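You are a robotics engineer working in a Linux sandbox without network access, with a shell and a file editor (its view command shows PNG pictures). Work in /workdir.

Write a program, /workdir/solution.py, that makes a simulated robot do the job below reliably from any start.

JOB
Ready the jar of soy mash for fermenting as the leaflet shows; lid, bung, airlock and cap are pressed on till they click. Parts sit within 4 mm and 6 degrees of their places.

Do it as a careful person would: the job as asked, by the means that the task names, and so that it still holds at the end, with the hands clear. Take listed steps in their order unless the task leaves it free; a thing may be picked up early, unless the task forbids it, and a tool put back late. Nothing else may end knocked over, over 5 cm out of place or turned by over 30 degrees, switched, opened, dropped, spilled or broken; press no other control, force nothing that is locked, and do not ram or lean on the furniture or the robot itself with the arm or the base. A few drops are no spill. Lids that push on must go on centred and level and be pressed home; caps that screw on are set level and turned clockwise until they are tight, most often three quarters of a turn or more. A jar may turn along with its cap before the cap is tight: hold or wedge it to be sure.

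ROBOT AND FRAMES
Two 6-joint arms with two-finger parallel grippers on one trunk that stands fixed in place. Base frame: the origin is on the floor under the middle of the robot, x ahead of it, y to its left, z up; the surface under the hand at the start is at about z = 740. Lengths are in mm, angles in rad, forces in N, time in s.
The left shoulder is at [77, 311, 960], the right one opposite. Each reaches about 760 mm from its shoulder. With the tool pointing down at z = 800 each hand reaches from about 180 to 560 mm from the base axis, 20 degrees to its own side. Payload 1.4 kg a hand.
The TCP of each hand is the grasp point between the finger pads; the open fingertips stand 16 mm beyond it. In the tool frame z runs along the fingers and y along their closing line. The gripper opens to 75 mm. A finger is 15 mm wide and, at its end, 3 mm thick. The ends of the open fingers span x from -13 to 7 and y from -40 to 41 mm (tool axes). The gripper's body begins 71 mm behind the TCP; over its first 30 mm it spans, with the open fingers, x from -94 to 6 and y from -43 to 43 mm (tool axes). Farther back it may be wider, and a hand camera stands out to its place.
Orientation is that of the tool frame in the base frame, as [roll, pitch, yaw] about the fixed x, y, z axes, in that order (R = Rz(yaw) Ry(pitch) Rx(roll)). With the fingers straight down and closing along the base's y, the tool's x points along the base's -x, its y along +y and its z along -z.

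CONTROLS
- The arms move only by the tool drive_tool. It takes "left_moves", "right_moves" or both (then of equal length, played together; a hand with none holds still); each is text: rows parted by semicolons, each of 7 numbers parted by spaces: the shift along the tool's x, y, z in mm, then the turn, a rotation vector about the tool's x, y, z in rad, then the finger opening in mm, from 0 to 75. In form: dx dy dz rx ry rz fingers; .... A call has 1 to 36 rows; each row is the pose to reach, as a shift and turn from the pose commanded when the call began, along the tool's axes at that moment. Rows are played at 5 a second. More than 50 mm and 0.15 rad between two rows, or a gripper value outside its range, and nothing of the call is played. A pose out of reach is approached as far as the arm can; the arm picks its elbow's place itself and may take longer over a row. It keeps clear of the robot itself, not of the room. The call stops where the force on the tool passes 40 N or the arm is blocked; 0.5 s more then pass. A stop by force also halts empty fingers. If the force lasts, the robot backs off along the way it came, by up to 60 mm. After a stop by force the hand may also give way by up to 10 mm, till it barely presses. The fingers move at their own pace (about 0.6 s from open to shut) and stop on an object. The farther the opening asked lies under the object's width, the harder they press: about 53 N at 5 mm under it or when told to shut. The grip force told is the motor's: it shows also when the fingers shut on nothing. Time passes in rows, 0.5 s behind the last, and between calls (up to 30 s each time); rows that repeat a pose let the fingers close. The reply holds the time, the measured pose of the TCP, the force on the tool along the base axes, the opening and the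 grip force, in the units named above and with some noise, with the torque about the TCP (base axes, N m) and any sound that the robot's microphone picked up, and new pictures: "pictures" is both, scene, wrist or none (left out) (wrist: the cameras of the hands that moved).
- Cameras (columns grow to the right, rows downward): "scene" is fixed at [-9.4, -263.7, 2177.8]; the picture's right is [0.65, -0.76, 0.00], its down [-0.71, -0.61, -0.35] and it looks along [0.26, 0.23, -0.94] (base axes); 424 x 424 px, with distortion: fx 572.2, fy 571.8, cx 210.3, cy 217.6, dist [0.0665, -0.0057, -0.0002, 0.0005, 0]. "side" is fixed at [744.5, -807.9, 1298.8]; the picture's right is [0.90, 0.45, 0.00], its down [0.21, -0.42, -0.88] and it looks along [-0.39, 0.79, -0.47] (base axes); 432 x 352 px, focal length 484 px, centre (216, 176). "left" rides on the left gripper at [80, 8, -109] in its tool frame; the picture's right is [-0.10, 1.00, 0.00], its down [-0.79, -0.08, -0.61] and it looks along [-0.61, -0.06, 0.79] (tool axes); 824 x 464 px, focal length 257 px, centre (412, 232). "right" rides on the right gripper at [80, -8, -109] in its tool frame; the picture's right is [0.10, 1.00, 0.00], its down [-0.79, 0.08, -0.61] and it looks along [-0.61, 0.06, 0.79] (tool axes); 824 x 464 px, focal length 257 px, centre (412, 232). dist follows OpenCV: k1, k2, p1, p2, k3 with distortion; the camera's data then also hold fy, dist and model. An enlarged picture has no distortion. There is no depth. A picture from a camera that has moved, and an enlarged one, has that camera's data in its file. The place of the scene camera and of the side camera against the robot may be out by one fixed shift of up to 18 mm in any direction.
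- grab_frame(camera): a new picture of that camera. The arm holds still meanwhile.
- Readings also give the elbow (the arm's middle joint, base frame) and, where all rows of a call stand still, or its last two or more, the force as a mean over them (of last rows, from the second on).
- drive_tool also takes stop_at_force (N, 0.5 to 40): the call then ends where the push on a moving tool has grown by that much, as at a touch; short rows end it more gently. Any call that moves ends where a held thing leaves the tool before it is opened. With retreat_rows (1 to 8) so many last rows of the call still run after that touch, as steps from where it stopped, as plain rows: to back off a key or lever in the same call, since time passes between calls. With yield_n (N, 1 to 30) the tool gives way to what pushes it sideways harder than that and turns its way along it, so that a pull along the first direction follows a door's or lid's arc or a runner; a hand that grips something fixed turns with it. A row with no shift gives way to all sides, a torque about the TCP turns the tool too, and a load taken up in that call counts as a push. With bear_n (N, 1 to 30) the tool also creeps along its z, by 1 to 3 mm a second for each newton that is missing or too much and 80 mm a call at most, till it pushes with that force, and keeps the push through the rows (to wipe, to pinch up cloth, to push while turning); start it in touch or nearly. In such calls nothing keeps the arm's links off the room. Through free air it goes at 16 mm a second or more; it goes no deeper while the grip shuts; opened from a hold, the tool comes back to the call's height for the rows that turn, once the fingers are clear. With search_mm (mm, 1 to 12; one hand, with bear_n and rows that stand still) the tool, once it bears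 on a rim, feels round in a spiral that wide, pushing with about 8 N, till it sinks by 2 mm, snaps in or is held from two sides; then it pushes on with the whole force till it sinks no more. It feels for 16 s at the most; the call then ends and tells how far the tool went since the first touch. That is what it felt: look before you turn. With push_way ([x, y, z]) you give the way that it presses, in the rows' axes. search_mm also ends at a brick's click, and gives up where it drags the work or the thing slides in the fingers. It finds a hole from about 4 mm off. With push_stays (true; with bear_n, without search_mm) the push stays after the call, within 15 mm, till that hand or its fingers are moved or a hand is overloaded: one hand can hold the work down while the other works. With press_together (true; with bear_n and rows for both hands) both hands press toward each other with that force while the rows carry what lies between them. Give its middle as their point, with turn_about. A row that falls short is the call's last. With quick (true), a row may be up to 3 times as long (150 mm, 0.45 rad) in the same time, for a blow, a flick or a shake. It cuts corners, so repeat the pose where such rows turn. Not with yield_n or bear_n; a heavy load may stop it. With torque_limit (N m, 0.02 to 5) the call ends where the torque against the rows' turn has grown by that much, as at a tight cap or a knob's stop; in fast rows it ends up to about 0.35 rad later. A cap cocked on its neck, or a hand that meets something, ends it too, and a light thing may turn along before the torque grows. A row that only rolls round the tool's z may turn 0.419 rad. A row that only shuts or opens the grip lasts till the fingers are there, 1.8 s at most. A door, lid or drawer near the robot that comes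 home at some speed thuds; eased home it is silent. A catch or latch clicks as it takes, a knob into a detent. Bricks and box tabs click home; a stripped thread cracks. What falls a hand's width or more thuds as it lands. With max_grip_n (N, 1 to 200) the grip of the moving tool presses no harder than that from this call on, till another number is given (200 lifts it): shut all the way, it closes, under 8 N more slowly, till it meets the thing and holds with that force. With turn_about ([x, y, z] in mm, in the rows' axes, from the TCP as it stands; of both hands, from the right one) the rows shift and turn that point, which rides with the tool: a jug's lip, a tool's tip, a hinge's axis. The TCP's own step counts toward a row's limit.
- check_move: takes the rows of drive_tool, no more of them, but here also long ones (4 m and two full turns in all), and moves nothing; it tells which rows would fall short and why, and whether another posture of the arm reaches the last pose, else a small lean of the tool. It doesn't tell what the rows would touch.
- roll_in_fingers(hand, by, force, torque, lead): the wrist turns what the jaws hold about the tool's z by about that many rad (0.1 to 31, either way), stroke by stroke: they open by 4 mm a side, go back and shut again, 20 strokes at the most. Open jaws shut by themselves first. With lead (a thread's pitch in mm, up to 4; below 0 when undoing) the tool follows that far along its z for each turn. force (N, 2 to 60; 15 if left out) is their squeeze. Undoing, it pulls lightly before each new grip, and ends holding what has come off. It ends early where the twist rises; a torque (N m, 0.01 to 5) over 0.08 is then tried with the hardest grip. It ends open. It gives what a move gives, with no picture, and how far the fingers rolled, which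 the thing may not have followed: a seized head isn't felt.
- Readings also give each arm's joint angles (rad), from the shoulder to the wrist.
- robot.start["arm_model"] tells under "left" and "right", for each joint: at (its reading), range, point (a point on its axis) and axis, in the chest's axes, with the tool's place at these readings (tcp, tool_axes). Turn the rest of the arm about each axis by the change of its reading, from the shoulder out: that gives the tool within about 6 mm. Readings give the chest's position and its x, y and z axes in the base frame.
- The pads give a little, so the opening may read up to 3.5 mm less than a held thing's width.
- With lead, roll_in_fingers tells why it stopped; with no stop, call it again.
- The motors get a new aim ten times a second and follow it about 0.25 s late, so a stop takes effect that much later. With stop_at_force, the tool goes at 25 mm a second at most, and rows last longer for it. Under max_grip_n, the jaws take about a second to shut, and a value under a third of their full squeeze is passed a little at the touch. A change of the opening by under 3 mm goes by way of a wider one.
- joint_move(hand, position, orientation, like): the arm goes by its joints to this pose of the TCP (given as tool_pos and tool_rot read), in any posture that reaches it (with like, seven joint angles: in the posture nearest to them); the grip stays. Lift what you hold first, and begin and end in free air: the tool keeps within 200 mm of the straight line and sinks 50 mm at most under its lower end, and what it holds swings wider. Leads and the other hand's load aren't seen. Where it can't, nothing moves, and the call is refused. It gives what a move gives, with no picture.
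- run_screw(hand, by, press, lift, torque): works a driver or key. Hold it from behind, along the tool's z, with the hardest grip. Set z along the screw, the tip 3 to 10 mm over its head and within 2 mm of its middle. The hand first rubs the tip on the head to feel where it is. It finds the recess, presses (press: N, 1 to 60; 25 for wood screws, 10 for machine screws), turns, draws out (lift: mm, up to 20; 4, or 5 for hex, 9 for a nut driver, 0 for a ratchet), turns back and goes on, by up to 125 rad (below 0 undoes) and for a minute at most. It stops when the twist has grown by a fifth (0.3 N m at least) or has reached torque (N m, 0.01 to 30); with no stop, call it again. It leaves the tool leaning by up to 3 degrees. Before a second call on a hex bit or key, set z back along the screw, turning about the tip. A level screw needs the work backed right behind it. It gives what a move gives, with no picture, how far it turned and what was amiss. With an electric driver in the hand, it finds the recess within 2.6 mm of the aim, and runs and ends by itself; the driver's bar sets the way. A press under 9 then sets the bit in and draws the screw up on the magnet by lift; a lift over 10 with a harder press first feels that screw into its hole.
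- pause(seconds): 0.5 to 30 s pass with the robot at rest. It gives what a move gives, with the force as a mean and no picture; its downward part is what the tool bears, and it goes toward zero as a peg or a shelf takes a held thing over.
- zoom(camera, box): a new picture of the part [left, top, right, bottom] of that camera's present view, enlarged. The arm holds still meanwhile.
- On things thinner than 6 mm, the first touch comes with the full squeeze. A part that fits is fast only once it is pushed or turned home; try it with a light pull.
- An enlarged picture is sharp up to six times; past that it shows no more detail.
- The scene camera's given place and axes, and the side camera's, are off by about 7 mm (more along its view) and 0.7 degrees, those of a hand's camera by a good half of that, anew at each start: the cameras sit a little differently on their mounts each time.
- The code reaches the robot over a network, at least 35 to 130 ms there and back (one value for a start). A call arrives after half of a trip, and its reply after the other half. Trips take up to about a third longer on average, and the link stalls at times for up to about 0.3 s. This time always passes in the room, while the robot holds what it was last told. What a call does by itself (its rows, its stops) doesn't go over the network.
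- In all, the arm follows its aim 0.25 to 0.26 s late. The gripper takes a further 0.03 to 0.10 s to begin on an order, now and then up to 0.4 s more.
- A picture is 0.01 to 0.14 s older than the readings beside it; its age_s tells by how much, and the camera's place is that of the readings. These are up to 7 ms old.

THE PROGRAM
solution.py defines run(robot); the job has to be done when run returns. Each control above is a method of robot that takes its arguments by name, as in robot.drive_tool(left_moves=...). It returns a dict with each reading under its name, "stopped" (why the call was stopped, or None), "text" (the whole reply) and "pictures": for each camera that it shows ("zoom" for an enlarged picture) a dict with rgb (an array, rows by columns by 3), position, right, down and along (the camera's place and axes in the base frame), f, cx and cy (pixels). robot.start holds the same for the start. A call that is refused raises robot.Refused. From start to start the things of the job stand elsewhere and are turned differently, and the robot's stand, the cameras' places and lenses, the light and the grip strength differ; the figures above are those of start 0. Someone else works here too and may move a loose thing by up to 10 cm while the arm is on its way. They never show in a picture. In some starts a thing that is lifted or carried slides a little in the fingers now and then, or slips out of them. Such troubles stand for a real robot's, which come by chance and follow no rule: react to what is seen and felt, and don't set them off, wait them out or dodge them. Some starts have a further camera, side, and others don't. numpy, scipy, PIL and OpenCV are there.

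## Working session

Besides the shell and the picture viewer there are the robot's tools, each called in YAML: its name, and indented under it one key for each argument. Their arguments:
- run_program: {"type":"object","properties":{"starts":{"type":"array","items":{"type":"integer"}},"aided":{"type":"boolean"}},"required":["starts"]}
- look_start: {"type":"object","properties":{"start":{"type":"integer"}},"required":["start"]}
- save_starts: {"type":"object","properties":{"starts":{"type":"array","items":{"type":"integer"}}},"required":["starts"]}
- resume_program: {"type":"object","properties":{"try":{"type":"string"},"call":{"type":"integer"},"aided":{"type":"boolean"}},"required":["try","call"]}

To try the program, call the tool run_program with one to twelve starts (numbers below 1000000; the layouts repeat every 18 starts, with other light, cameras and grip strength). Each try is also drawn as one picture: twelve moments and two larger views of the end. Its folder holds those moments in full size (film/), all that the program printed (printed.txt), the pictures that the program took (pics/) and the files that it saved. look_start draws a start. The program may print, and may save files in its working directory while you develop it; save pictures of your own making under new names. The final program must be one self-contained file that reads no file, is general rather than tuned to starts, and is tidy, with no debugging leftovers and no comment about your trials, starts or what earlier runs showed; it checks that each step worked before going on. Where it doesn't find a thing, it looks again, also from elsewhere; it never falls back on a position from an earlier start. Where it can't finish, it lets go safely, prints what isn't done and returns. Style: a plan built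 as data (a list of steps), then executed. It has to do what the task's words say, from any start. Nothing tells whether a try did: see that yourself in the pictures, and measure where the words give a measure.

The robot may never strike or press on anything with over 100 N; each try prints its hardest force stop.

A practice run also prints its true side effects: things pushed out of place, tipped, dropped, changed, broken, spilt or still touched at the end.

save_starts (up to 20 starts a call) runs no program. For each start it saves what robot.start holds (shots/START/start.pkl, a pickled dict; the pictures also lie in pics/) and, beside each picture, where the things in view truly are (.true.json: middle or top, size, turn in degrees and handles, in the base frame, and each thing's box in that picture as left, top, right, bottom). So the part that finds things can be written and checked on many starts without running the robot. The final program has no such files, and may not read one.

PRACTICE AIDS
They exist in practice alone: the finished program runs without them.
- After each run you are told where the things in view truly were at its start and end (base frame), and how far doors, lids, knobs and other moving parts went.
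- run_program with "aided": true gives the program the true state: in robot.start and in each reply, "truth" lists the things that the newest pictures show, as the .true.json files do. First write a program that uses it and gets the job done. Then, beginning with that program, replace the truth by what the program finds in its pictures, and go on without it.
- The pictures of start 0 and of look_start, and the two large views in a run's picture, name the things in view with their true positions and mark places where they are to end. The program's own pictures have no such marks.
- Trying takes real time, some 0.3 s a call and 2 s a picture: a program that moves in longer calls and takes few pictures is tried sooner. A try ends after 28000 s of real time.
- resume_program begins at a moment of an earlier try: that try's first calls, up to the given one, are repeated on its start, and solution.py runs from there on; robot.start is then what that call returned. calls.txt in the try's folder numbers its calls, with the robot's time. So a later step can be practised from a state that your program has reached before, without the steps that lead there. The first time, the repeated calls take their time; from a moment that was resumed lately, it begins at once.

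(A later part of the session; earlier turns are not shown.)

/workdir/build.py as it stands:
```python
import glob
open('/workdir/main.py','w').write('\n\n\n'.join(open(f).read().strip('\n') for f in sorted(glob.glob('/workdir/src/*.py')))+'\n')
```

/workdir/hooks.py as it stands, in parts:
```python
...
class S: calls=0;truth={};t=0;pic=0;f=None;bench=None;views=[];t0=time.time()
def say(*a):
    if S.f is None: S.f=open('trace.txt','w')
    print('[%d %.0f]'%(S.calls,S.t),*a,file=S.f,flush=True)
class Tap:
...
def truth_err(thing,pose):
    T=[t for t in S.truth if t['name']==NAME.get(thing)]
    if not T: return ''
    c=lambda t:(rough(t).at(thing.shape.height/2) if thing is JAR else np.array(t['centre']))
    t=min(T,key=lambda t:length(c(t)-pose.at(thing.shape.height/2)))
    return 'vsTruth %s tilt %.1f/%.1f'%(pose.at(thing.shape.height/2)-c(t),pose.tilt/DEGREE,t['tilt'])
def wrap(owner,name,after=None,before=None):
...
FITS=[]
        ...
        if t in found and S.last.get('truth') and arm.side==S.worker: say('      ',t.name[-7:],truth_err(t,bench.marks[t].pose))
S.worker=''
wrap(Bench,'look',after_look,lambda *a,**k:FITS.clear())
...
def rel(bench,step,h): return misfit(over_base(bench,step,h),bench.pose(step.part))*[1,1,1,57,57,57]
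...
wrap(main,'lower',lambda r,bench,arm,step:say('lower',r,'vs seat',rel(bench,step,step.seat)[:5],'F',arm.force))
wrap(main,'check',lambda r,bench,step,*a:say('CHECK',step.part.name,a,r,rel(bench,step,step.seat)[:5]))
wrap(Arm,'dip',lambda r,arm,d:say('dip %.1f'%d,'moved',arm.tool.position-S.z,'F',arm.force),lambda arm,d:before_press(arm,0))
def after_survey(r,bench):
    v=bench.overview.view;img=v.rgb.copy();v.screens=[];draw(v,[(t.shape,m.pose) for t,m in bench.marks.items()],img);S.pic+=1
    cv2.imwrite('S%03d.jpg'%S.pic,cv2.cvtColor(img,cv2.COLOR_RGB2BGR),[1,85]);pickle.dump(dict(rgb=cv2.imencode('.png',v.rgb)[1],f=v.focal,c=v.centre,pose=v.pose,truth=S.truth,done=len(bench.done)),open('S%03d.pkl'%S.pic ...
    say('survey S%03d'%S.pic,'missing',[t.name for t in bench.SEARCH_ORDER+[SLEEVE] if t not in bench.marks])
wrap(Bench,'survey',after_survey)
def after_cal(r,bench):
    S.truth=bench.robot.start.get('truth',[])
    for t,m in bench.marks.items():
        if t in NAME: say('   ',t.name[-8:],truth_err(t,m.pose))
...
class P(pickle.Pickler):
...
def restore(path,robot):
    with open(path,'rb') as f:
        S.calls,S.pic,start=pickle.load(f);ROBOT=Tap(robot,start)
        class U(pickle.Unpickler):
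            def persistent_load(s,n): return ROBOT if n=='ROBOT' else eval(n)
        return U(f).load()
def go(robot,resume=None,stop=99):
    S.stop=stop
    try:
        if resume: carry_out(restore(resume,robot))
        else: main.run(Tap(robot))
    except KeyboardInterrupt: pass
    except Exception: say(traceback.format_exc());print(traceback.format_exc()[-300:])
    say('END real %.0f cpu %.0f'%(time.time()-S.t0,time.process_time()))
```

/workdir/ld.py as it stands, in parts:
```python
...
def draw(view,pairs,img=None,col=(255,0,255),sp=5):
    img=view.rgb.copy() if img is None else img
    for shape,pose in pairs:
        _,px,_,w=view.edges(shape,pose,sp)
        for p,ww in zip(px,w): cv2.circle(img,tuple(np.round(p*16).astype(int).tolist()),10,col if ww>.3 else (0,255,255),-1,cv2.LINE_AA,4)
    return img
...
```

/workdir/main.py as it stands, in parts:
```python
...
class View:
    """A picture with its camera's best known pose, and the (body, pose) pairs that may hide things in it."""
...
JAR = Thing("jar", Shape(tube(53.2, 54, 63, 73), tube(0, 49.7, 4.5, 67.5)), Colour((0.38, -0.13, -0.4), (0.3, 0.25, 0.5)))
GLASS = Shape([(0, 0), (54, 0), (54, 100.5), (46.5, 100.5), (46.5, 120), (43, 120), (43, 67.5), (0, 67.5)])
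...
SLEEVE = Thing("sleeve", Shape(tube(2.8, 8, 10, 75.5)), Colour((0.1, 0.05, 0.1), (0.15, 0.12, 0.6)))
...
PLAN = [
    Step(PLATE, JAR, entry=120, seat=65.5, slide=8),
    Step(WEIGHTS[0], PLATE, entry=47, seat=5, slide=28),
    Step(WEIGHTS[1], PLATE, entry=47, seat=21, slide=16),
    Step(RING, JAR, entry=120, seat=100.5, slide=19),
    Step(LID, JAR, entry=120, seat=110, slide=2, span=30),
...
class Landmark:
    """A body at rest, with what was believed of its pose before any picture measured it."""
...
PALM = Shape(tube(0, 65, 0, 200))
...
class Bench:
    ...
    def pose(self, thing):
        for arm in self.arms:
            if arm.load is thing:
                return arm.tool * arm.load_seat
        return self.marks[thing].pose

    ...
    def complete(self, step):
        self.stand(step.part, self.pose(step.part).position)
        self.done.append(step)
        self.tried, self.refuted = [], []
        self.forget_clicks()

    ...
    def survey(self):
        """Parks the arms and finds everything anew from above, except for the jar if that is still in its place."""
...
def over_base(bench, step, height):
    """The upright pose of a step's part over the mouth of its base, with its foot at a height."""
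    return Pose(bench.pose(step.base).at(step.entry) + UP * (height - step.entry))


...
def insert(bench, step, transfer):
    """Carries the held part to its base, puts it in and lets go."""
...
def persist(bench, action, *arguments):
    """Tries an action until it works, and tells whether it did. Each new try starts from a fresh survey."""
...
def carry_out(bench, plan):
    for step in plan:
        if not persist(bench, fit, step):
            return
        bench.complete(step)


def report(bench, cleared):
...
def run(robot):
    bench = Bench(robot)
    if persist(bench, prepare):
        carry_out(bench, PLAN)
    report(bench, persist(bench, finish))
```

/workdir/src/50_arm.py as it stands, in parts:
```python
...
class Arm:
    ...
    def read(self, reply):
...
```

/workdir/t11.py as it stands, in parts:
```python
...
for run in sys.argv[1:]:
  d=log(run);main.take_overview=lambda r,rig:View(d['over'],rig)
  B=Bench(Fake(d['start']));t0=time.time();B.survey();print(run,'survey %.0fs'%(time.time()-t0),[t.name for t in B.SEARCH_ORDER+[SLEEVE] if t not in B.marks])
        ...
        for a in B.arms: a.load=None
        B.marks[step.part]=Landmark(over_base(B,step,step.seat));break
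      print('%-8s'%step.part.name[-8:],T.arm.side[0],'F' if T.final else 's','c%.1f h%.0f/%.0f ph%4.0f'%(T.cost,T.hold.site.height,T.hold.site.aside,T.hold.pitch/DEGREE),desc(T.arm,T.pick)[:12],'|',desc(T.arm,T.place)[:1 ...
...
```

```bash
cd /workdir; cat src/70_planning.py src/80_work.py src/90_run.py; cat ld.py; cat ev.sh tr.sh sh.py
```

```text
# ---------------------------------------------------------------------------------- planning

GAPE = 10.0  # by how much the fingers stand wider than a part, before they take it
AWKWARD = 12.0  # the cost from which it may pay to lay a part down and take it anew


@dataclass(frozen=True, eq=False)
class Hold:
    """A way to hold a part: at a site, with the tool pitched against the part's axis."""

    site: Site
    pitch: float

    def tool(self, pose, spin):
        rotation = pose.rotation @ tool_rotation(spin, self.pitch)
        return Pose(pose.at(self.site.height) + rotation @ ([0, self.site.aside, 0] - GRIP_POINT), rotation)


@dataclass
class Transfer:
    """Which arm takes a part how, and the tool's poses where it picks it up and lets it go."""

    cost: float
    arm: Arm
    hold: Hold
    pick: Pose
    place: Pose
    final: bool = True


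def possible_holds(part):
    """The holds in which only the pads touch the part."""
    holds = [Hold(site, pitch * DEGREE) for site in part.sites for pitch in range(-180, 180, 6)]
    lifted = Pose(UP * 1000)
    return [hold for hold in holds
            if clearance(hand_cloud(hold.site.width + GAPE), [hold.tool(lifted, 0.0)], [(part.shape, lifted)])[0] > 0]


def likeness(tool, other):
    """One for the same tool pose, fading within some 40 mm and 20 degrees."""
    return np.exp(8 * ((tool.rotation * other.rotation).sum() - 3) - (length(tool.position - other.position) / 40) ** 2)


def rate_holds(bench, arm, part, pose, holds, gape=GAPE, hover=HOVER):
    """For each hold that can be had with a part at a pose: its cost and the tool's pose, at the best spin."""
    spins = np.arctan2(pose.axis[1], pose.axis[0]) + all_round(30)
    obstacles = [(body, frame) for body, frame in bench.obstacles(without=part)
                 if length(frame.position - pose.position) < 260 + body.size]
    rated = {}
    for hold in holds:
        tools, costs = [], []
        for tool in (hold.tool(pose, spin) for spin in spins):
            if tool.axis[2] > -0.2 or abs(tool.rotation[2, 1]) > 0.45:
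                continue
            joints = arm.reach(tool)
            above = None if joints is None else arm.reach(raised(tool, hover))
            if above is not None:
                spare = np.minimum(arm.chain.spare(joints), arm.chain.spare(above)).clip(0.05)
                tools.append(tool)
                costs.append(((0.15 / spare) ** 2).sum() + 0.4 * (joints[4] - np.pi / 2) ** 2 + 0.2 * joints[5] ** 2
                             + (tool.rotation[2, 1] / 0.3) ** 2 + (min(tool.position[1] * arm.outward - 50, 0) / 120) ** 2
                             + 2 * sum(likeness(tool, tried) for tried in bench.tried))
        if tools:
            cloud = hand_cloud(hold.site.width + gape)
            gaps = clearance(cloud, tools + [raised(tool, 20) for tool in tools], obstacles).reshape(2, -1).min(0)
            costs = np.where(gaps > 0, costs + 4 / (2 + abs(gaps)), np.inf)
            if np.isfinite(costs.min()):
                rated[hold] = costs.min(), tools[costs.argmin()]
    return rated


def over_base(bench, step, height):
    """The upright pose of a step's part over the mouth of its base, with its foot at a height."""
    return Pose(bench.pose(step.base).at(step.entry) + UP * (height - step.entry))


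def staging_poses(bench, arm, part):
    """Poses in which a part could be laid down on bare table, to be taken anew."""
    obstacles = bench.obstacles(without=part)
    places = [np.array([x, y * arm.outward, TABLE]) for x in (280, 330, 380, 430) for y in range(0, 560, 40)]
    room = [min(body.distance(frame.inward(place + 8 * UP + 55 * heading(all_round(12)))).min()
                for body, frame in obstacles) for place in places]
    places = [place for place, gap in zip(places, room) if gap > 25]
    places.sort(key=lambda place: length(place - [340, 330 * arm.outward, TABLE]))
    return [resting(part.shape, place, axis, TABLE + 1) for place in places[:12:3] for axis in rest_axes(part.rests, all_round(12))]


def rate_places(bench, arm, step, holds):
    """For each hold in which an arm can do a step: its cost and the tool's pose where the part may be let go."""
    rated = rate_holds(bench, arm, step.part, over_base(bench, step, step.seat + step.slide), holds, 6, step.depth + 35)
    return {hold: (cost + hold.site.cost + ((hold.pitch - 0.6) / 0.35) ** 2, tool) for hold, (cost, tool) in rated.items()}


def plan_transfer(bench, step):
    """The best way to bring a part to its place; if no one hold serves at both ends, to a better pose on the table."""
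    part, holds = step.part, possible_holds(step.part)
    places = {arm: rate_places(bench, arm, step, holds) for arm in bench.arms}
    transfers = [Transfer(cost + places[arm][hold][0], arm, hold, tool, places[arm][hold][1]) for arm in bench.arms
                 for hold, (cost, tool) in rate_holds(bench, arm, part, bench.pose(part), places[arm]).items()]
    for arm in bench.arms if all(transfer.cost > AWKWARD for transfer in transfers) else []:
        picks = rate_holds(bench, arm, part, bench.pose(part), holds)
        for pose in staging_poses(bench, arm, part) if picks else []:
            onward = [cost + places[heir][hold][0] for heir in bench.arms
                      for hold, (cost, _) in rate_holds(bench, heir, part, pose, places[heir]).items()]
            for hold, (cost, tool) in (rate_holds(bench, arm, part, pose, picks) if onward else {}).items():
                cost += picks[hold][0] + min(onward) + AWKWARD / 2
                transfers.append(Transfer(cost, arm, hold, picks[hold][1], tool, final=False))
    if not transfers:
        raise Setback(f"the {part.name} cannot be taken as it lies")
    return min(transfers, key=lambda transfer: transfer.cost)


def share_seen(eye, points, screens):
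    return 1 - np.any([body.hides(pose.inward(eye), pose.inward(points)) for body, pose in screens], 0).mean()


def watch_post(bench, step, transfer):
    """A pose for the free hand from which it sees the part meet its base, across the working hand's view."""
    worker, watcher, part, base = transfer.arm, bench.other(transfer.arm), step.part.shape, step.base.shape
    held, working = over_base(bench, step, step.entry + 3), transfer.place.moved(UP * (step.depth + 3))
    screens = [(body, pose) for body, pose in bench.screens(step.base) if body is not part]
    screens += hand_screens(working) + [(Fingers(transfer.hold.site.width), working)]
    sights = [(held.outward(part.skin), screens)] + [
        (bench.pose(step.base).outward(base.skin[base.skin[:, 2] >= share * base.height]), screens + [(part, held)])
        for share in (0, 0.7)]
    passed = transfer.place, working, worker.tool, raised(working)
    obstacles = bench.obstacles() + [(HAND, tool) for tool in passed]
    links = np.vstack([worker.chain.links(worker.chain.inverse(tool, worker.true_joints)[0]) for tool in passed])
    own_view = unit(held.position - (working * worker.rig.seat).position)
    posts = []
    for azimuth, elevation, distance in itertools.product(np.arange(-130, 31, 10) * DEGREE * watcher.outward,
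                                                          np.array([18, 28, 38, 50]) * DEGREE, (300, 360)):
        view = heading(azimuth) * np.cos(elevation) - UP * np.sin(elevation)
        eye, rotation = held.position - distance * view, tool_rotation(azimuth, 58 * DEGREE - elevation)
        tool = Pose(eye - rotation @ watcher.rig.seat.position, rotation)
        joints = watcher.reach(tool)
        if joints is None or min(clearance(hand_cloud(75), [tool], obstacles)[0], watcher.elbow_room(joints, links)) < 20:
            continue
        seen = np.prod([0.05 + share_seen(eye, points, hiding) for points, hiding in sights])
        effort = distance / 2000 + length(tool.position - watcher.tool.position) / 5000
        posts.append((seen * length(np.cross(own_view, view)) * np.cos(elevation) * np.exp(-2 * effort), tool))
    if not posts:
        raise Setback(f"there is no place from which to watch the {step.base.name}")
    return most_promising(posts, 1)[0]
# ---------------------------------------------------------------------------------- the work

def take(bench, step):
    """Measures a part from close by and picks it up; gives the transfer that this begins."""
    part = step.part
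    for _ in range(4):
        transfer, before = plan_transfer(bench, step), bench.pose(part)
        arm = transfer.arm
        bench.tried.append(transfer.pick)
        bench.move(arm, raised(transfer.pick))
        if part not in bench.look(arm, [part], loose=True):
            bench.refuted.append(before.at(part.shape.middle))
            raise Setback(f"the {part.name} is not where it was")
        change = misfit(before, bench.pose(part))
        if length(change[:3]) < 6 and length(change[3:]) < 6 * DEGREE:
            break
    tool, site = transfer.pick.carried(before, bench.pose(part)), transfer.hold.site
    arm.opening = site.width + GAPE
    arm.glide(raised(tool, 30))
    arm.glide(tool, 5)
    arm.settle(tool, GRIP_POINT, 1.0)
    if not arm.grips(site):
        raise Setback(f"the fingers missed the {part.name}")
    arm.load, arm.load_seat, arm.hold = part, arm.tool.inverse() * bench.pose(part), transfer.hold
    lift_load(bench, arm)
    bench.forget_clicks()
    return transfer


def lift_load(bench, arm):
    """Lifts the load clear of all things; one that does not come along is let go."""
    part = arm.load
    if not arm.comes_loose():
        release(bench, arm)
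        raise Setback(f"the {part.name} is stuck")
    bench.lift(arm, 25)


def resume(bench, step):
    """The transfer that goes on with a part still in a hand; None if there is no such part."""
    for arm in bench.arms:
        if arm.load:
            for cost, tool in rate_places(bench, arm, step, [arm.hold]).values():
                return Transfer(cost, arm, arm.hold, arm.tool, tool)
            put_aside(bench, arm)
    return None


def release(bench, arm):
    """Lets go of the load, opening as far as there is room, and lifts the hand off it."""
    part, obstacles = arm.load, bench.obstacles(without=arm.load)
    bench.marks[part] = Landmark(bench.pose(part), 5, 5, 0.15)
    arm.load = None
    roomy = [gape for gape in (14, 20) if clearance(hand_cloud(arm.width + gape), [arm.tool], obstacles)[0] > 3]
    arm.set_fingers(arm.width + max(roomy, default=8))
    if arm.width < arm.opening - 4:
        raise Setback(f"the fingers do not open from the {part.name}")
    bench.lift(arm, 25)


def lay_down(bench, arm, tool):
    bench.move(arm, raised(tool))
    arm.glide(tool, 5)
    release(bench, arm)


def put_aside(bench, arm):
    """Lays the load on bare table."""
    places = [place for pose in staging_poses(bench, arm, arm.load)
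              for place in rate_holds(bench, arm, arm.load, pose, [arm.hold]).values()]
    if not places:
        raise Setback(f"there is no room for the {arm.load.name}")
    lay_down(bench, arm, min(places, key=lambda place: place[0])[1])


def watch(bench, arm, step, doubt):
    """Measures the held part and its base afresh with both hands' cameras; if need be, again and more widely."""
    expected = bench.pose(step.base).position
    for doubt in doubt, doubt + 5:
        bench.marks[step.part] = Landmark(bench.pose(step.part), doubt, doubt, 1.5 * DEGREE * doubt)
        bench.stand(step.base, expected, doubt)
        found = {}
        for hand in arm, bench.other(arm):
            for thing, quality in bench.look(hand, [step.part, step.base]).items():
                found[thing] = max(quality, found.get(thing, 0))
        if min(found.get(step.part, 0), found.get(step.base, 0)) > 0.6:
            arm.load_seat = arm.tool.inverse() * bench.marks[step.part].pose
            return bench.shift_assembly(step.base, bench.pose(step.base).position - expected)
    missing = min(step.base, step.part, key=lambda thing: found.get(thing, 0))
    if missing is step.base:
        del bench.marks[missing]
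    raise Setback(f"the {missing.name} is not to be seen")


def tool_for(bench, arm, pose):
    """The tool pose that brings the load to a pose."""
    return arm.tool.carried(bench.pose(arm.load), pose)


def align(bench, arm, step):
    """Brings the held part upright and centred, just over the mouth of its base."""
    for tolerance in 0.6, 0.7, 0.8, 1.0, 1.2, 1.5, 2.0:
        goal = tool_for(bench, arm, over_base(bench, step, step.entry + 3))
        if length(goal.position - arm.tool.position) > 4:
            arm.glide(goal, 4)
        arm.settle(goal, arm.load_seat.position)
        watch(bench, arm, step, 1.5)
        miss = misfit(bench.pose(step.part), over_base(bench, step, step.entry + 3))
        if length(miss[:2]) < tolerance and -4 < miss[2] < 2.2 and length(miss[3:]) < 2.5 * DEGREE:
            return
    raise Setback(f"the {step.part.name} does not come into line")


def lower(bench, arm, step):
    """Lowers the held part into its base and tells whether it went in.

    A part that clicks stops short of its catch; any other goes as deep as there is room for the fingers.
    """
    def depth():
        return over_base(bench, step, step.entry).position[2] - bench.pose(step.part).position[2]

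    depths = step.depth + np.arange(1 if step.clicks else step.slide + 1)
    tools = [tool_for(bench, arm, over_base(bench, step, height)) for height in step.entry - depths]
    gaps = clearance(hand_cloud(arm.width + 9), [tool.moved(-5 * UP) for tool in tools], bench.obstacles(without=step.part))
    last = max(np.cumprod(gaps > 0).sum() - 1, 0)
    for _ in range(3):
        if depths[last] - depth() > 10 and depth() > 2:
            arm.glide(tools[last], 3)
        elif depths[last] - depth() > 1.5:
            arm.dip(min(depths[last] - depth(), 8))
    return depth() > min(depths[last] / 2, depths[last] - 2.5)


def approach(bench, step, transfer):
    """Takes the working hand over the base of a step, and the other to where it can watch."""
    bench.tried.append(transfer.place)
    bench.move(transfer.arm, transfer.place.moved(UP * (step.depth + 25)))
    bench.move(bench.other(transfer.arm), watch_post(bench, step, transfer))


def insert(bench, step, transfer):
    """Carries the held part to its base, puts it in and lets go."""
    arm = transfer.arm
    approach(bench, step, transfer)
    watch(bench, arm, step, 5)
    arm.glide(tool_for(bench, arm, over_base(bench, step, step.entry + 14)))
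    for _ in range(4):
        align(bench, arm, step)
        if lower(bench, arm, step) or not arm.comes_loose():
            return release(bench, arm)
        arm.glide(tool_for(bench, arm, over_base(bench, step, step.entry + 10)), 4)
        watch(bench, arm, step, 3)
    raise Setback(f"the {step.part.name} does not go in")


def check(bench, arm, step, proud=0.0):
    """Measures whether a part sits in its place, or at most so far proud of it; a no is measured twice.

    A part that is not seen on its base at all is no longer among the known things.
    """
    for hands, doubt in ((arm, bench.other(arm)), 2.5), ((bench.other(arm), arm), 6):
        expected = over_base(bench, step, step.seat + proud / 3)
        bench.marks[step.part] = Landmark(expected, doubt, doubt + proud / 3, 1.5 * DEGREE * doubt)
        quality = max(bench.look(hand, [step.part, step.base]).get(step.part, 0) for hand in hands)
        miss = misfit(over_base(bench, step, step.seat), bench.pose(step.part))
        seen = quality > 0.6 and miss[2] > -4
        if seen and length(miss[:2]) < 4 and miss[2] < 3 + proud and length(miss[3:]) < (8 if proud else 5) * DEGREE:
            return True
    if not seen:
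        del bench.marks[step.part]
    return False


def press_home(bench, arm, step):
    """Presses on a part with the fingertips, harder each time, until it clicks.

    The part is not gripped meanwhile, so that its snap cannot wrench the one under it loose.
    """
    top = bench.pose(step.part).at(step.part.shape.height)
    over = arm.tool.moved(top + 3 * UP - arm.tool.outward(FINGERTIP))
    arm.set_fingers(step.span)
    arm.glide(over.moved(10 * UP))
    arm.glide(over, 4)
    arm.settle(over, FINGERTIP, 0.6)
    arm.dip(arm.tool.outward(FINGERTIP)[2] - over_base(bench, step, step.seat).at(step.part.shape.height)[2])
    for force in 4, 7, 11, 16, 20, 24:
        if not bench.clicked:
            with contextlib.suppress(Setback):
                arm.press(force)
    bench.lift(arm, 20)


def secure(bench, arm, step):
    """Tells whether a part that was let go is home: seen in its place, or heard to click when pressed there."""
    if not step.clicks:
        return check(bench, arm, step)
    if not bench.clicked and check(bench, arm, step, step.entry - step.seat - 4.5):
        press_home(bench, arm, step)
    if bench.clicked:
        bench.stand(step.part, over_base(bench, step, step.seat).position)
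    return bench.clicked


def inspect(bench, step):
    """Takes both hands to where they see the place of a part, and gives the one that could press on it."""
    bench.marks[step.part] = Landmark(over_base(bench, step, step.seat))
    places = [Transfer(cost, arm, hold, tool, tool) for arm in bench.arms
              for hold, (cost, tool) in rate_places(bench, arm, step, possible_holds(step.part)).items()]
    if not places:
        raise Setback(f"the {step.base.name} is out of reach")
    transfer = min(places, key=lambda place: place.cost)
    approach(bench, step, transfer)
    return transfer.arm


def fit(bench, step):
    """Does one step of the plan. A part that is nowhere on the table may be in its place already."""
    bench.seek(step.base)
    if step.part not in bench.marks and secure(bench, inspect(bench, step), step):
        return
    bench.seek(step.part)
    for _ in range(5):
        transfer = resume(bench, step) or take(bench, step)
        if not transfer.final:
            lay_down(bench, transfer.arm, transfer.place)
            continue
        insert(bench, step, transfer)
        if secure(bench, transfer.arm, step):
            return
        if step.part not in bench.marks:
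            break
    raise Setback(f"the {step.part.name} does not stay in its place")


def withdraw(bench):
    """Frees the hands after a setback. A part that is still well held stays in its hand."""
    for arm in bench.arms:
        if arm.load and not arm.grips(arm.hold.site):
            del bench.marks[arm.load]
            arm.load = None
        if arm.load:
            lift_load(bench, arm)
            continue
        if arm.opening == 0:
            arm.set_fingers(arm.width + 8)
        bench.lift(arm, 10)
# ---------------------------------------------------------------------------------- the job

TROUBLES = Setback, ValueError, ArithmeticError, cv2.error


def persist(bench, action, *arguments):
    """Tries an action until it works, and tells whether it did. Each new try starts from a fresh survey."""
    for setbacks in range(6):
        try:
            if setbacks:
                withdraw(bench)
                bench.survey()
            action(bench, *arguments)
            return True
        except (*TROUBLES, bench.robot.Refused) as trouble:
            print(f"Setback: {trouble}.")
    return False


def prepare(bench):
    if bench.overview is None:
        bench.survey()
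    bench.calibrate()
    bench.seek(JAR)


def finish(bench):
    """Lays down what a hand still holds, and takes both hands clear."""
    for arm in bench.arms:
        if arm.load:
            put_aside(bench, arm)
    bench.park()


def carry_out(bench, plan):
    for step in plan:
        if not persist(bench, fit, step):
            return
        bench.complete(step)


def report(bench, cleared):
    undone = [str(step) for step in PLAN[len(bench.done):]]
    if sum(arm.latches for arm in bench.arms) < sum(step.clicks for step in bench.done):
        undone.append("press home a part that was heard to pop loose again")
    if not cleared:
        undone.append("take the hands clear")
    print("Not done: " + "; ".join(undone) + "." if undone else "The jar is ready.")


def run(robot):
    bench = Bench(robot)
    if persist(bench, prepare):
        carry_out(bench, PLAN)
    report(bench, persist(bench, finish))
import os
os.environ['OMP_NUM_THREADS']='1'
import pickle,glob,sys,time,numpy as np,cv2
from PIL import Image
np.set_printoptions(precision=2,suppress=True,linewidth=170)
def log(run): return pickle.load(open(glob.glob(f'/workdir/runs/{run}*/log.pkl')[0],'rb'))
def sheet(ims,out='/tmp/a.png',cols=2,scale=1,rot=True):
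    ims=[cv2.resize(np.ascontiguousarray(i[::-1,::-1] if rot else i),None,fx=scale,fy=scale,interpolation=cv2.INTER_AREA if scale<1 else cv2.INTER_CUBIC) for i in ims]
    h=max(i.shape[0] for i in ims);w=max(i.shape[1] for i in ims)
    M=np.zeros((h*((len(ims)+cols-1)//cols),w*cols,3),np.uint8)
    for k,i in enumerate(ims): M[h*(k//cols):h*(k//cols)+i.shape[0],w*(k%cols):w*(k%cols)+i.shape[1]]=i
    Image.fromarray(M).save(out)
def draw(view,pairs,img=None,col=(255,0,255),sp=5):
    img=view.rgb.copy() if img is None else img
    for shape,pose in pairs:
        _,px,_,w=view.edges(shape,pose,sp)
        for p,ww in zip(px,w): cv2.circle(img,tuple(np.round(p*16).astype(int).tolist()),10,col if ww>.3 else (0,255,255),-1,cv2.LINE_AA,4)
    return img
def crop(view,img,point,half,size=300):
    c=view.project(np.asarray(point,float))[0];h=half/view.grain(np.asarray(point,float));k=size/2/h
    return cv2.warpAffine(img,np.array([[k,0,size/2-k*c[0]],[0,k,size/2-k*c[1]]]),(size,size),flags=cv2.INTER_CUBIC)
from main import *
TH={'mash jar':JAR,'pressing plate':PLATE,'stoneware weight':WEIGHTS[0],'sealing ring':RING,'jar lid':LID,'bored bung':BUNG,'airlock':AIRLOCK,'airlock float':FLOAT,'airlock cap':CAP,'dial thermometer':THERMOMETER}
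SH={k:v.shape for k,v in TH.items()}
def rough(t):
    c=np.array(t['centre'],float);sh=SH[t['name']]
    if t['name']=='mash jar': return Pose(np.r_[(c-16.5*heading(t['yaw']*DEGREE))[:2],740])
    if t['tilt']>170: return Pose.along(c+UP*sh.height/2,-UP)
    return Pose(c-UP*sh.height/2)
#!/bin/bash
# ev.sh run : key events
grep -E "=== STEP|SETBACK|heard|CHECK.*False|lower False|END|Traceback|REFUSED" /workdir/runs/$1/trace.txt | sed -E "s/CALL drive_tool //; s/=== STEP/S/; s/ cpu [0-9]+//" | cut -c1-${2:-90} | tr '\n' '|' ; echo
#!/bin/bash
# tr.sh run from to [width]
sed -n "/=== STEP $2 /,/=== STEP $3 \|Traceback/p" /workdir/runs/$1/trace.txt | grep -v "vsTruth" | cut -c1-${4:-130}
import sys,glob,cv2,numpy as np
# usage: sh.py scale run:idx,idx ...
sc=float(sys.argv[1]);ims=[]
for a in sys.argv[2:]:
    r,idx=a.split(':')
    for i in idx.split(','):
        im=cv2.imread(glob.glob(f'/workdir/runs/{r}/[LS]{int(i):03d}.jpg')[0])
        if im.shape[1]==824: im=im[:,110:714]
        else: k=464/im.shape[0];im=cv2.resize(im,None,fx=k,fy=k,interpolation=cv2.INTER_AREA)
        im=cv2.resize(im,None,fx=sc,fy=sc,interpolation=cv2.INTER_AREA).copy();cv2.putText(im,r[-3:]+':'+i,(3,14),0,.5,(0,255,255),1);ims.append(im)
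cols=min(len(ims),max(1,int(1850/ims[0].shape[1])));h=max(i.shape[0] for i in ims);w=max(i.shape[1] for i in ims)
M=np.zeros((h*((len(ims)+cols-1)//cols),w*cols,3),np.uint8)
for k,i in enumerate(ims): M[h*(k//cols):h*(k//cols)+i.shape[0],w*(k%cols):w*(k%cols)+i.shape[1]]=i
cv2.imwrite('/tmp/a.png',M)
```

```bash
cd /workdir; python3 - <<'E'
s=open('hooks.py').read()
a=s.index('FITS=[]');b=s.index("S.worker=''")
s=s[:a]+'''FITS=[]
def note_fit(m,bench,view,thing,guess): FITS.append((view,thing,guess,m,list(view.screens)))
for _n in 'sight','sight_loose':
    def _mk(f):
        def g(bench,view,thing):
            guess=bench.marks[thing].pose;m=f(bench,view,thing);note_fit(m,bench,view,thing,guess);return m
        return g
    setattr(Bench,_n,_mk(getattr(Bench,_n)))
def after_photo(v,*a): S.view=v;S.rgb=v.rgb
wrap(Bench,'photograph',after_photo)
def after_look(found,bench,arm,wanted=(),*a,**k):
    v=S.view;v.rgb=S.rgb;img=v.rgb.copy();S.pic+=1;nm={t.shape:t for t in bench.marks};out=[]
    for view,t,guess,m,scr in FITS:
        view.screens=scr
        if t in found: draw(view,[(t.shape,bench.marks[t].pose)],img,sp=7)
        elif t in wanted: draw(view,[(t.shape,guess)],img,col=(0,0,255),sp=7)
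        out.append('%s%s q%.2f'%('' if t in found else '!',t.name[-7:],m.quality)+(' d%s'%(bench.marks[t].pose.position-guess.position) if t in wanted else ''))
    cv2.imwrite('L%03d.jpg'%S.pic,cv2.cvtColor(img[::-1,::-1],cv2.COLOR_RGB2BGR),[1,88])
    pickle.dump([dict(pic=dict(rgb=cv2.imencode('.png',v.rgb)[1],f=v.focal,c=v.centre),pose=v.pose)]+[dict(name=t.name,guess=g,match=m,screens=[(nm[b].name if b in nm else b if isinstance(b,Fingers) else 'PALM' if b is PALM else 'GLASS' if b is GLASS else 'CAM',p) for b,p in scr]) for _,t,g,m,scr in FITS],open('L%03d.pkl'%S.pic,'wb'))
    v.rgb=None
    say('look L%03d'%S.pic,arm.side[0],'; '.join(out));FITS.clear()
    for t in wanted:
        if t in found and S.last.get('truth') and arm.side==S.worker: say('      ',t.name[-7:],truth_err(t,bench.marks[t].pose))
'''+s[b:]
s=s.replace("wrap(main,'check',lambda r,bench,step,*a:say('CHECK',step.part.name,a,r,rel(bench,step,step.seat)[:5]))",
"wrap(main,'check',lambda r,bench,arm,step,*a:say('CHECK',step.part.name,a,r,rel(bench,step,step.seat)[:5] if step.part in bench.marks else 'unseen'))")
a=s.index('def after_survey');b=s.index('def after_cal')
s=s[:a]+'''def after_survey(r,bench,survey,refuted):
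    v=survey.view;img=v.rgb.copy();scr=v.screens;v.screens=[];draw(v,[(t.shape,bench.pose(t)) for t in bench.marks],img);S.pic+=1;v.screens=scr
    cv2.imwrite('S%03d.jpg'%S.pic,cv2.cvtColor(img,cv2.COLOR_RGB2BGR),[1,85]);pickle.dump(dict(rgb=cv2.imencode('.png',v.rgb)[1],f=v.focal,c=v.centre,pose=v.pose,truth=S.truth,done=len(bench.done),marks={t.name:bench.pose(t) for t in bench.marks}),open('S%03d.pkl'%S.pic,'wb'))
    say('survey S%03d'%S.pic,'missing',[t.name for t in bench.SEARCH_ORDER+[JAR,SLEEVE] if t not in bench.marks])
wrap(Bench,'search',after_survey)
wrap(Bench,'jar_in_place',lambda r,b:say('jar_in_place',r))
'''+s[b:]
s=s.replace("        return U(f).load()","        b=U(f).load()\n        if not hasattr(b,'tried'): b.tried,b.refuted=[],[]\n        return b")
s=s.replace("        if resume: carry_out(restore(resume,robot))","        if resume:\n            b=restore(resume,robot);carry_out(b,PLAN[len(b.done):]);report(b,persist(b,finish))")
s=s.replace("        else: main.run(Tap(robot))","        else: main.run(Tap(robot))")
open('hooks.py','w').write(s)
s=open('t11.py').read()
s=s.replace("main.take_overview=lambda r,rig:View(d['over'],rig)","main.take_overview=lambda r,cam,rig,posture=None:View(d['over'],rig)")
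s=s.replace("B.marks[step.part]=Landmark(over_base(B,step,step.seat));break","B.marks[step.part]=Landmark(over_base(B,step,step.seat));B.complete(step);break")
s=s.replace("if T.final: B.marks[step.part]=Landmark(over_base(B,step,step.seat));B.complete(step);break","if T.final: B.marks[step.part]=Landmark(over_base(B,step,step.seat));B.complete(step);break")
open('t11.py','w').write(s)
E
python3 build.py; ls runs | tr '\n' ' '; time python3 t11.py 020_start108
```

```text
002_start0 003_start0 004_start0 004_start6 005_start1 005_start17 005_start2 005_start9 006_start1 006_start17 006_start2 006_start9 007_start0 008_start0 009_start0 010_start0 011_start0 012_start2 013_start2 014_start2 015_start2 016_start2 017_start2 018_start2 019_start100 019_start104 020_start108 020_start110 020_start112 020_start114 020_start115 020_start120 020_start125 021_start110 022_start110 022_start111 023_start110 023_start111 023_start116 023_start119 024_start0 025_start126 025_start127 025_start128 025_start129 025_start132 025_start134 026_start129 027_start129 028_start129 029_start129 030_start129 031_start129 032_start129 033_start129 034_start144 034_start145 034_start149 034_start151 034_start152 034_start154 035_start154 020_start108 survey 37s []
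ng plate l F c0.6 h39/0 ph  36 az  16 p 36  | az -36 p 36  W [ 412. -109.  925.] az  60 p 40  1.5 0.6 1.3
t weight l F c1.8 h15/0 ph  30 az  18 p 30  | az -36 p 30  W [ 488. -134.  917.] az  90 p 40  2.1 1.2 1.4
d weight l F c1.4 h15/0 ph  36 az  -5 p 36  | az -36 p 36  W [ 488. -191.  936.] az  90 p 40  2.3 1.1 1.4
ing ring l F c1.8 h12/51 ph  36 az -15 p 32  | az -24 p 36  W [391. -93. 925.] az  50 p 40  4.5 0.8 2.0
lid      r F c0.9 h25/0 ph  36 az  24 p 36  | az  36 p 36  W [488. 231. 943.] az -90 p 40  1.7 5.4 1.2
bung     r F c1.4 h22/0 ph  36 az  40 p 36  | az  36 p 36  W [461. 170. 944.] az -80 p 40  6.1 1.8 1.2
airlock  r F c0.8 h50/0 ph  36 az   3 p 36  | az  36 p 36  W [436. 161. 956.] az -70 p 40  4.6 1.3 0.9
float    r F c1.2 h25/0 ph  36 az -10 p 35  | az  36 p 36  W [ 436.  161. 1002.] az -70 p 40  4.2 2.3 1.2
cap      r F c1.9 h12/0 ph  36 az  24 p 36  | az  36 p 36  W [ 461.  170. 1002.] az -80 p 40  5.4 2.0 1.2
rmometer r s c16.0 h28/0 ph -90 az -36 p  4  | az  -0 p  0  W [280. 450. 990.] az   0 p  0  35.1 1.2 0.1
rmometer r F c8.9 h60/0 ph  78 az -66 p 13  | az  96 p 78  W [479. 127. 905.] az -50 p 30  2.2 3.2 1.4
real	2m23.637s
user	2m21.702s
sys	0m0.774s
```

```bash
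cd /workdir; (nice python3 t11.py 019_start100 019_start104 020_start110 020_start112 020_start114 020_start115 020_start120 020_start125 > /tmp/t11.txt 2>&1 &) ; cat > solution.py <<'E'
import sys,os
os.environ['OMP_NUM_THREADS']='1'
sys.path.insert(0,'/workdir')
import hooks
def run(robot): hooks.go(robot,stop=2)
E
```

```text
(no output)
```

run_program:
  starts: [165,175]
  aided: true

```text
start 165: the program ran to its end; ended at 254 s after 112 calls; force stops 0; side effects: none; picture: runs/036_start165/film.png
truly, at the start (base frame, mm): mash jar middle [554.0, 52.0, 800.0], turned -83.0 degrees; pressing plate middle [676.0, 345.0, 763.0], turned 27.0 degrees; stoneware weight middle [473.0, 385.0, 758.0], turned -90.0 degrees; stoneware weight middle [473.0, 295.0, 758.0], turned -90.0 degrees; sealing ring middle [568.0, 215.0, 754.0], turned -90.0 degrees; airlock float middle [464.0, -41.0, 754.0], turned 8.0 degrees; dial thermometer middle [623.0, -342.0, 766.0], turned 174.0 degrees; jar lid middle [614.0, -125.0, 765.0], turned 91.0 degrees; bored bung middle [460.0, -213.0, 761.0], turned -100.0 degrees; airlock middle [399.0, -134.0, 773.0], turned 116.0 degrees; airlock cap middle [396.0, -312.0, 747.0], turned 179.0 degrees; weight board middle [533.0, 290.0, 745.0], turned -90.0 degrees
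truly, at the end (base frame, mm): mash jar middle [554.0, 52.0, 800.0], turned -83.0 degrees; pressing plate middle [554.0, 69.0, 829.0], turned 0.0 degrees; stoneware weight middle [555.0, 68.0, 819.0], turned -138.0 degrees; stoneware weight middle [473.0, 295.0, 758.0], turned -90.0 degrees; sealing ring middle [568.0, 215.0, 754.0], turned -90.0 degrees; airlock float middle [464.0, -41.0, 754.0], turned 8.0 degrees; dial thermometer middle [623.0, -342.0, 766.0], turned 174.0 degrees; jar lid middle [614.0, -125.0, 765.0], turned 91.0 degrees; bored bung middle [460.0, -213.0, 761.0], turned -100.0 degrees; airlock middle [399.0, -134.0, 773.0], turned 116.0 degrees; airlock cap middle [396.0, -312.0, 747.0], turned 179.0 degrees; airlock board middle [533.0, -210.0, 765.0], turned -90.0 degrees; jar leaflet middle [789.0, 47.0, 873.0], turned -89.0 degrees; weight board middle [533.0, 290.0, 745.0], turned -90.0 degrees

start 175: the program ran to its end; ended at 288 s after 134 calls; force stops 0; side effects: none; picture: runs/036_start175/film.png
truly, at the start (base frame, mm): mash jar middle [542.0, 51.0, 800.0], turned -96.0 degrees; pressing plate middle [664.0, 376.0, 769.0], turned 113.0 degrees; stoneware weight middle [473.0, 385.0, 758.0], turned -90.0 degrees; stoneware weight middle [473.0, 295.0, 758.0], turned -90.0 degrees; sealing ring middle [568.0, 215.0, 754.0], turned -90.0 degrees; airlock float middle [497.0, -293.0, 764.0], turned -107.0 degrees; dial thermometer middle [457.0, -289.0, 784.0], turned 135.0 degrees; jar lid middle [553.0, -110.0, 765.0], turned -158.0 degrees; bored bung middle [566.0, -369.0, 751.0], turned -92.0 degrees; airlock middle [610.0, -318.0, 773.0], turned 112.0 degrees; airlock cap middle [435.0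, -131.0, 757.0], turned -173.0 degrees; weight board middle [533.0, 290.0, 745.0], turned -90.0 degrees; airlock board middle [501.0, -202.0, 765.0], turned -92.0 degrees
truly, at the end (base frame, mm): mash jar middle [542.0, 51.0, 800.0], turned -96.0 degrees; pressing plate middle [542.0, 67.0, 829.0], turned 86.0 degrees; stoneware weight middle [542.0, 67.0, 819.0], turned -121.0 degrees; stoneware weight middle [473.0, 295.0, 758.0], turned -90.0 degrees; sealing ring middle [568.0, 215.0, 754.0], turned -90.0 degrees; airlock float middle [497.0, -293.0, 764.0], turned -107.0 degrees; dial thermometer middle [457.0, -289.0, 784.0], turned 135.0 degrees; jar lid middle [553.0, -110.0, 765.0], turned -158.0 degrees; bored bung middle [566.0, -369.0, 751.0], turned -92.0 degrees; airlock middle [610.0, -318.0, 773.0], turned 112.0 degrees; airlock cap middle [435.0, -131.0, 757.0], turned -173.0 degrees; airlock board middle [501.0, -202.0, 765.0], turned -92.0 degrees; weight board middle [533.0, 290.0, 745.0], turned -90.0 degrees; jar leaflet middle [806.0, 42.0, 873.0], turned -87.0 degrees
Setback: the pressing plate cannot be taken as it lies.
```

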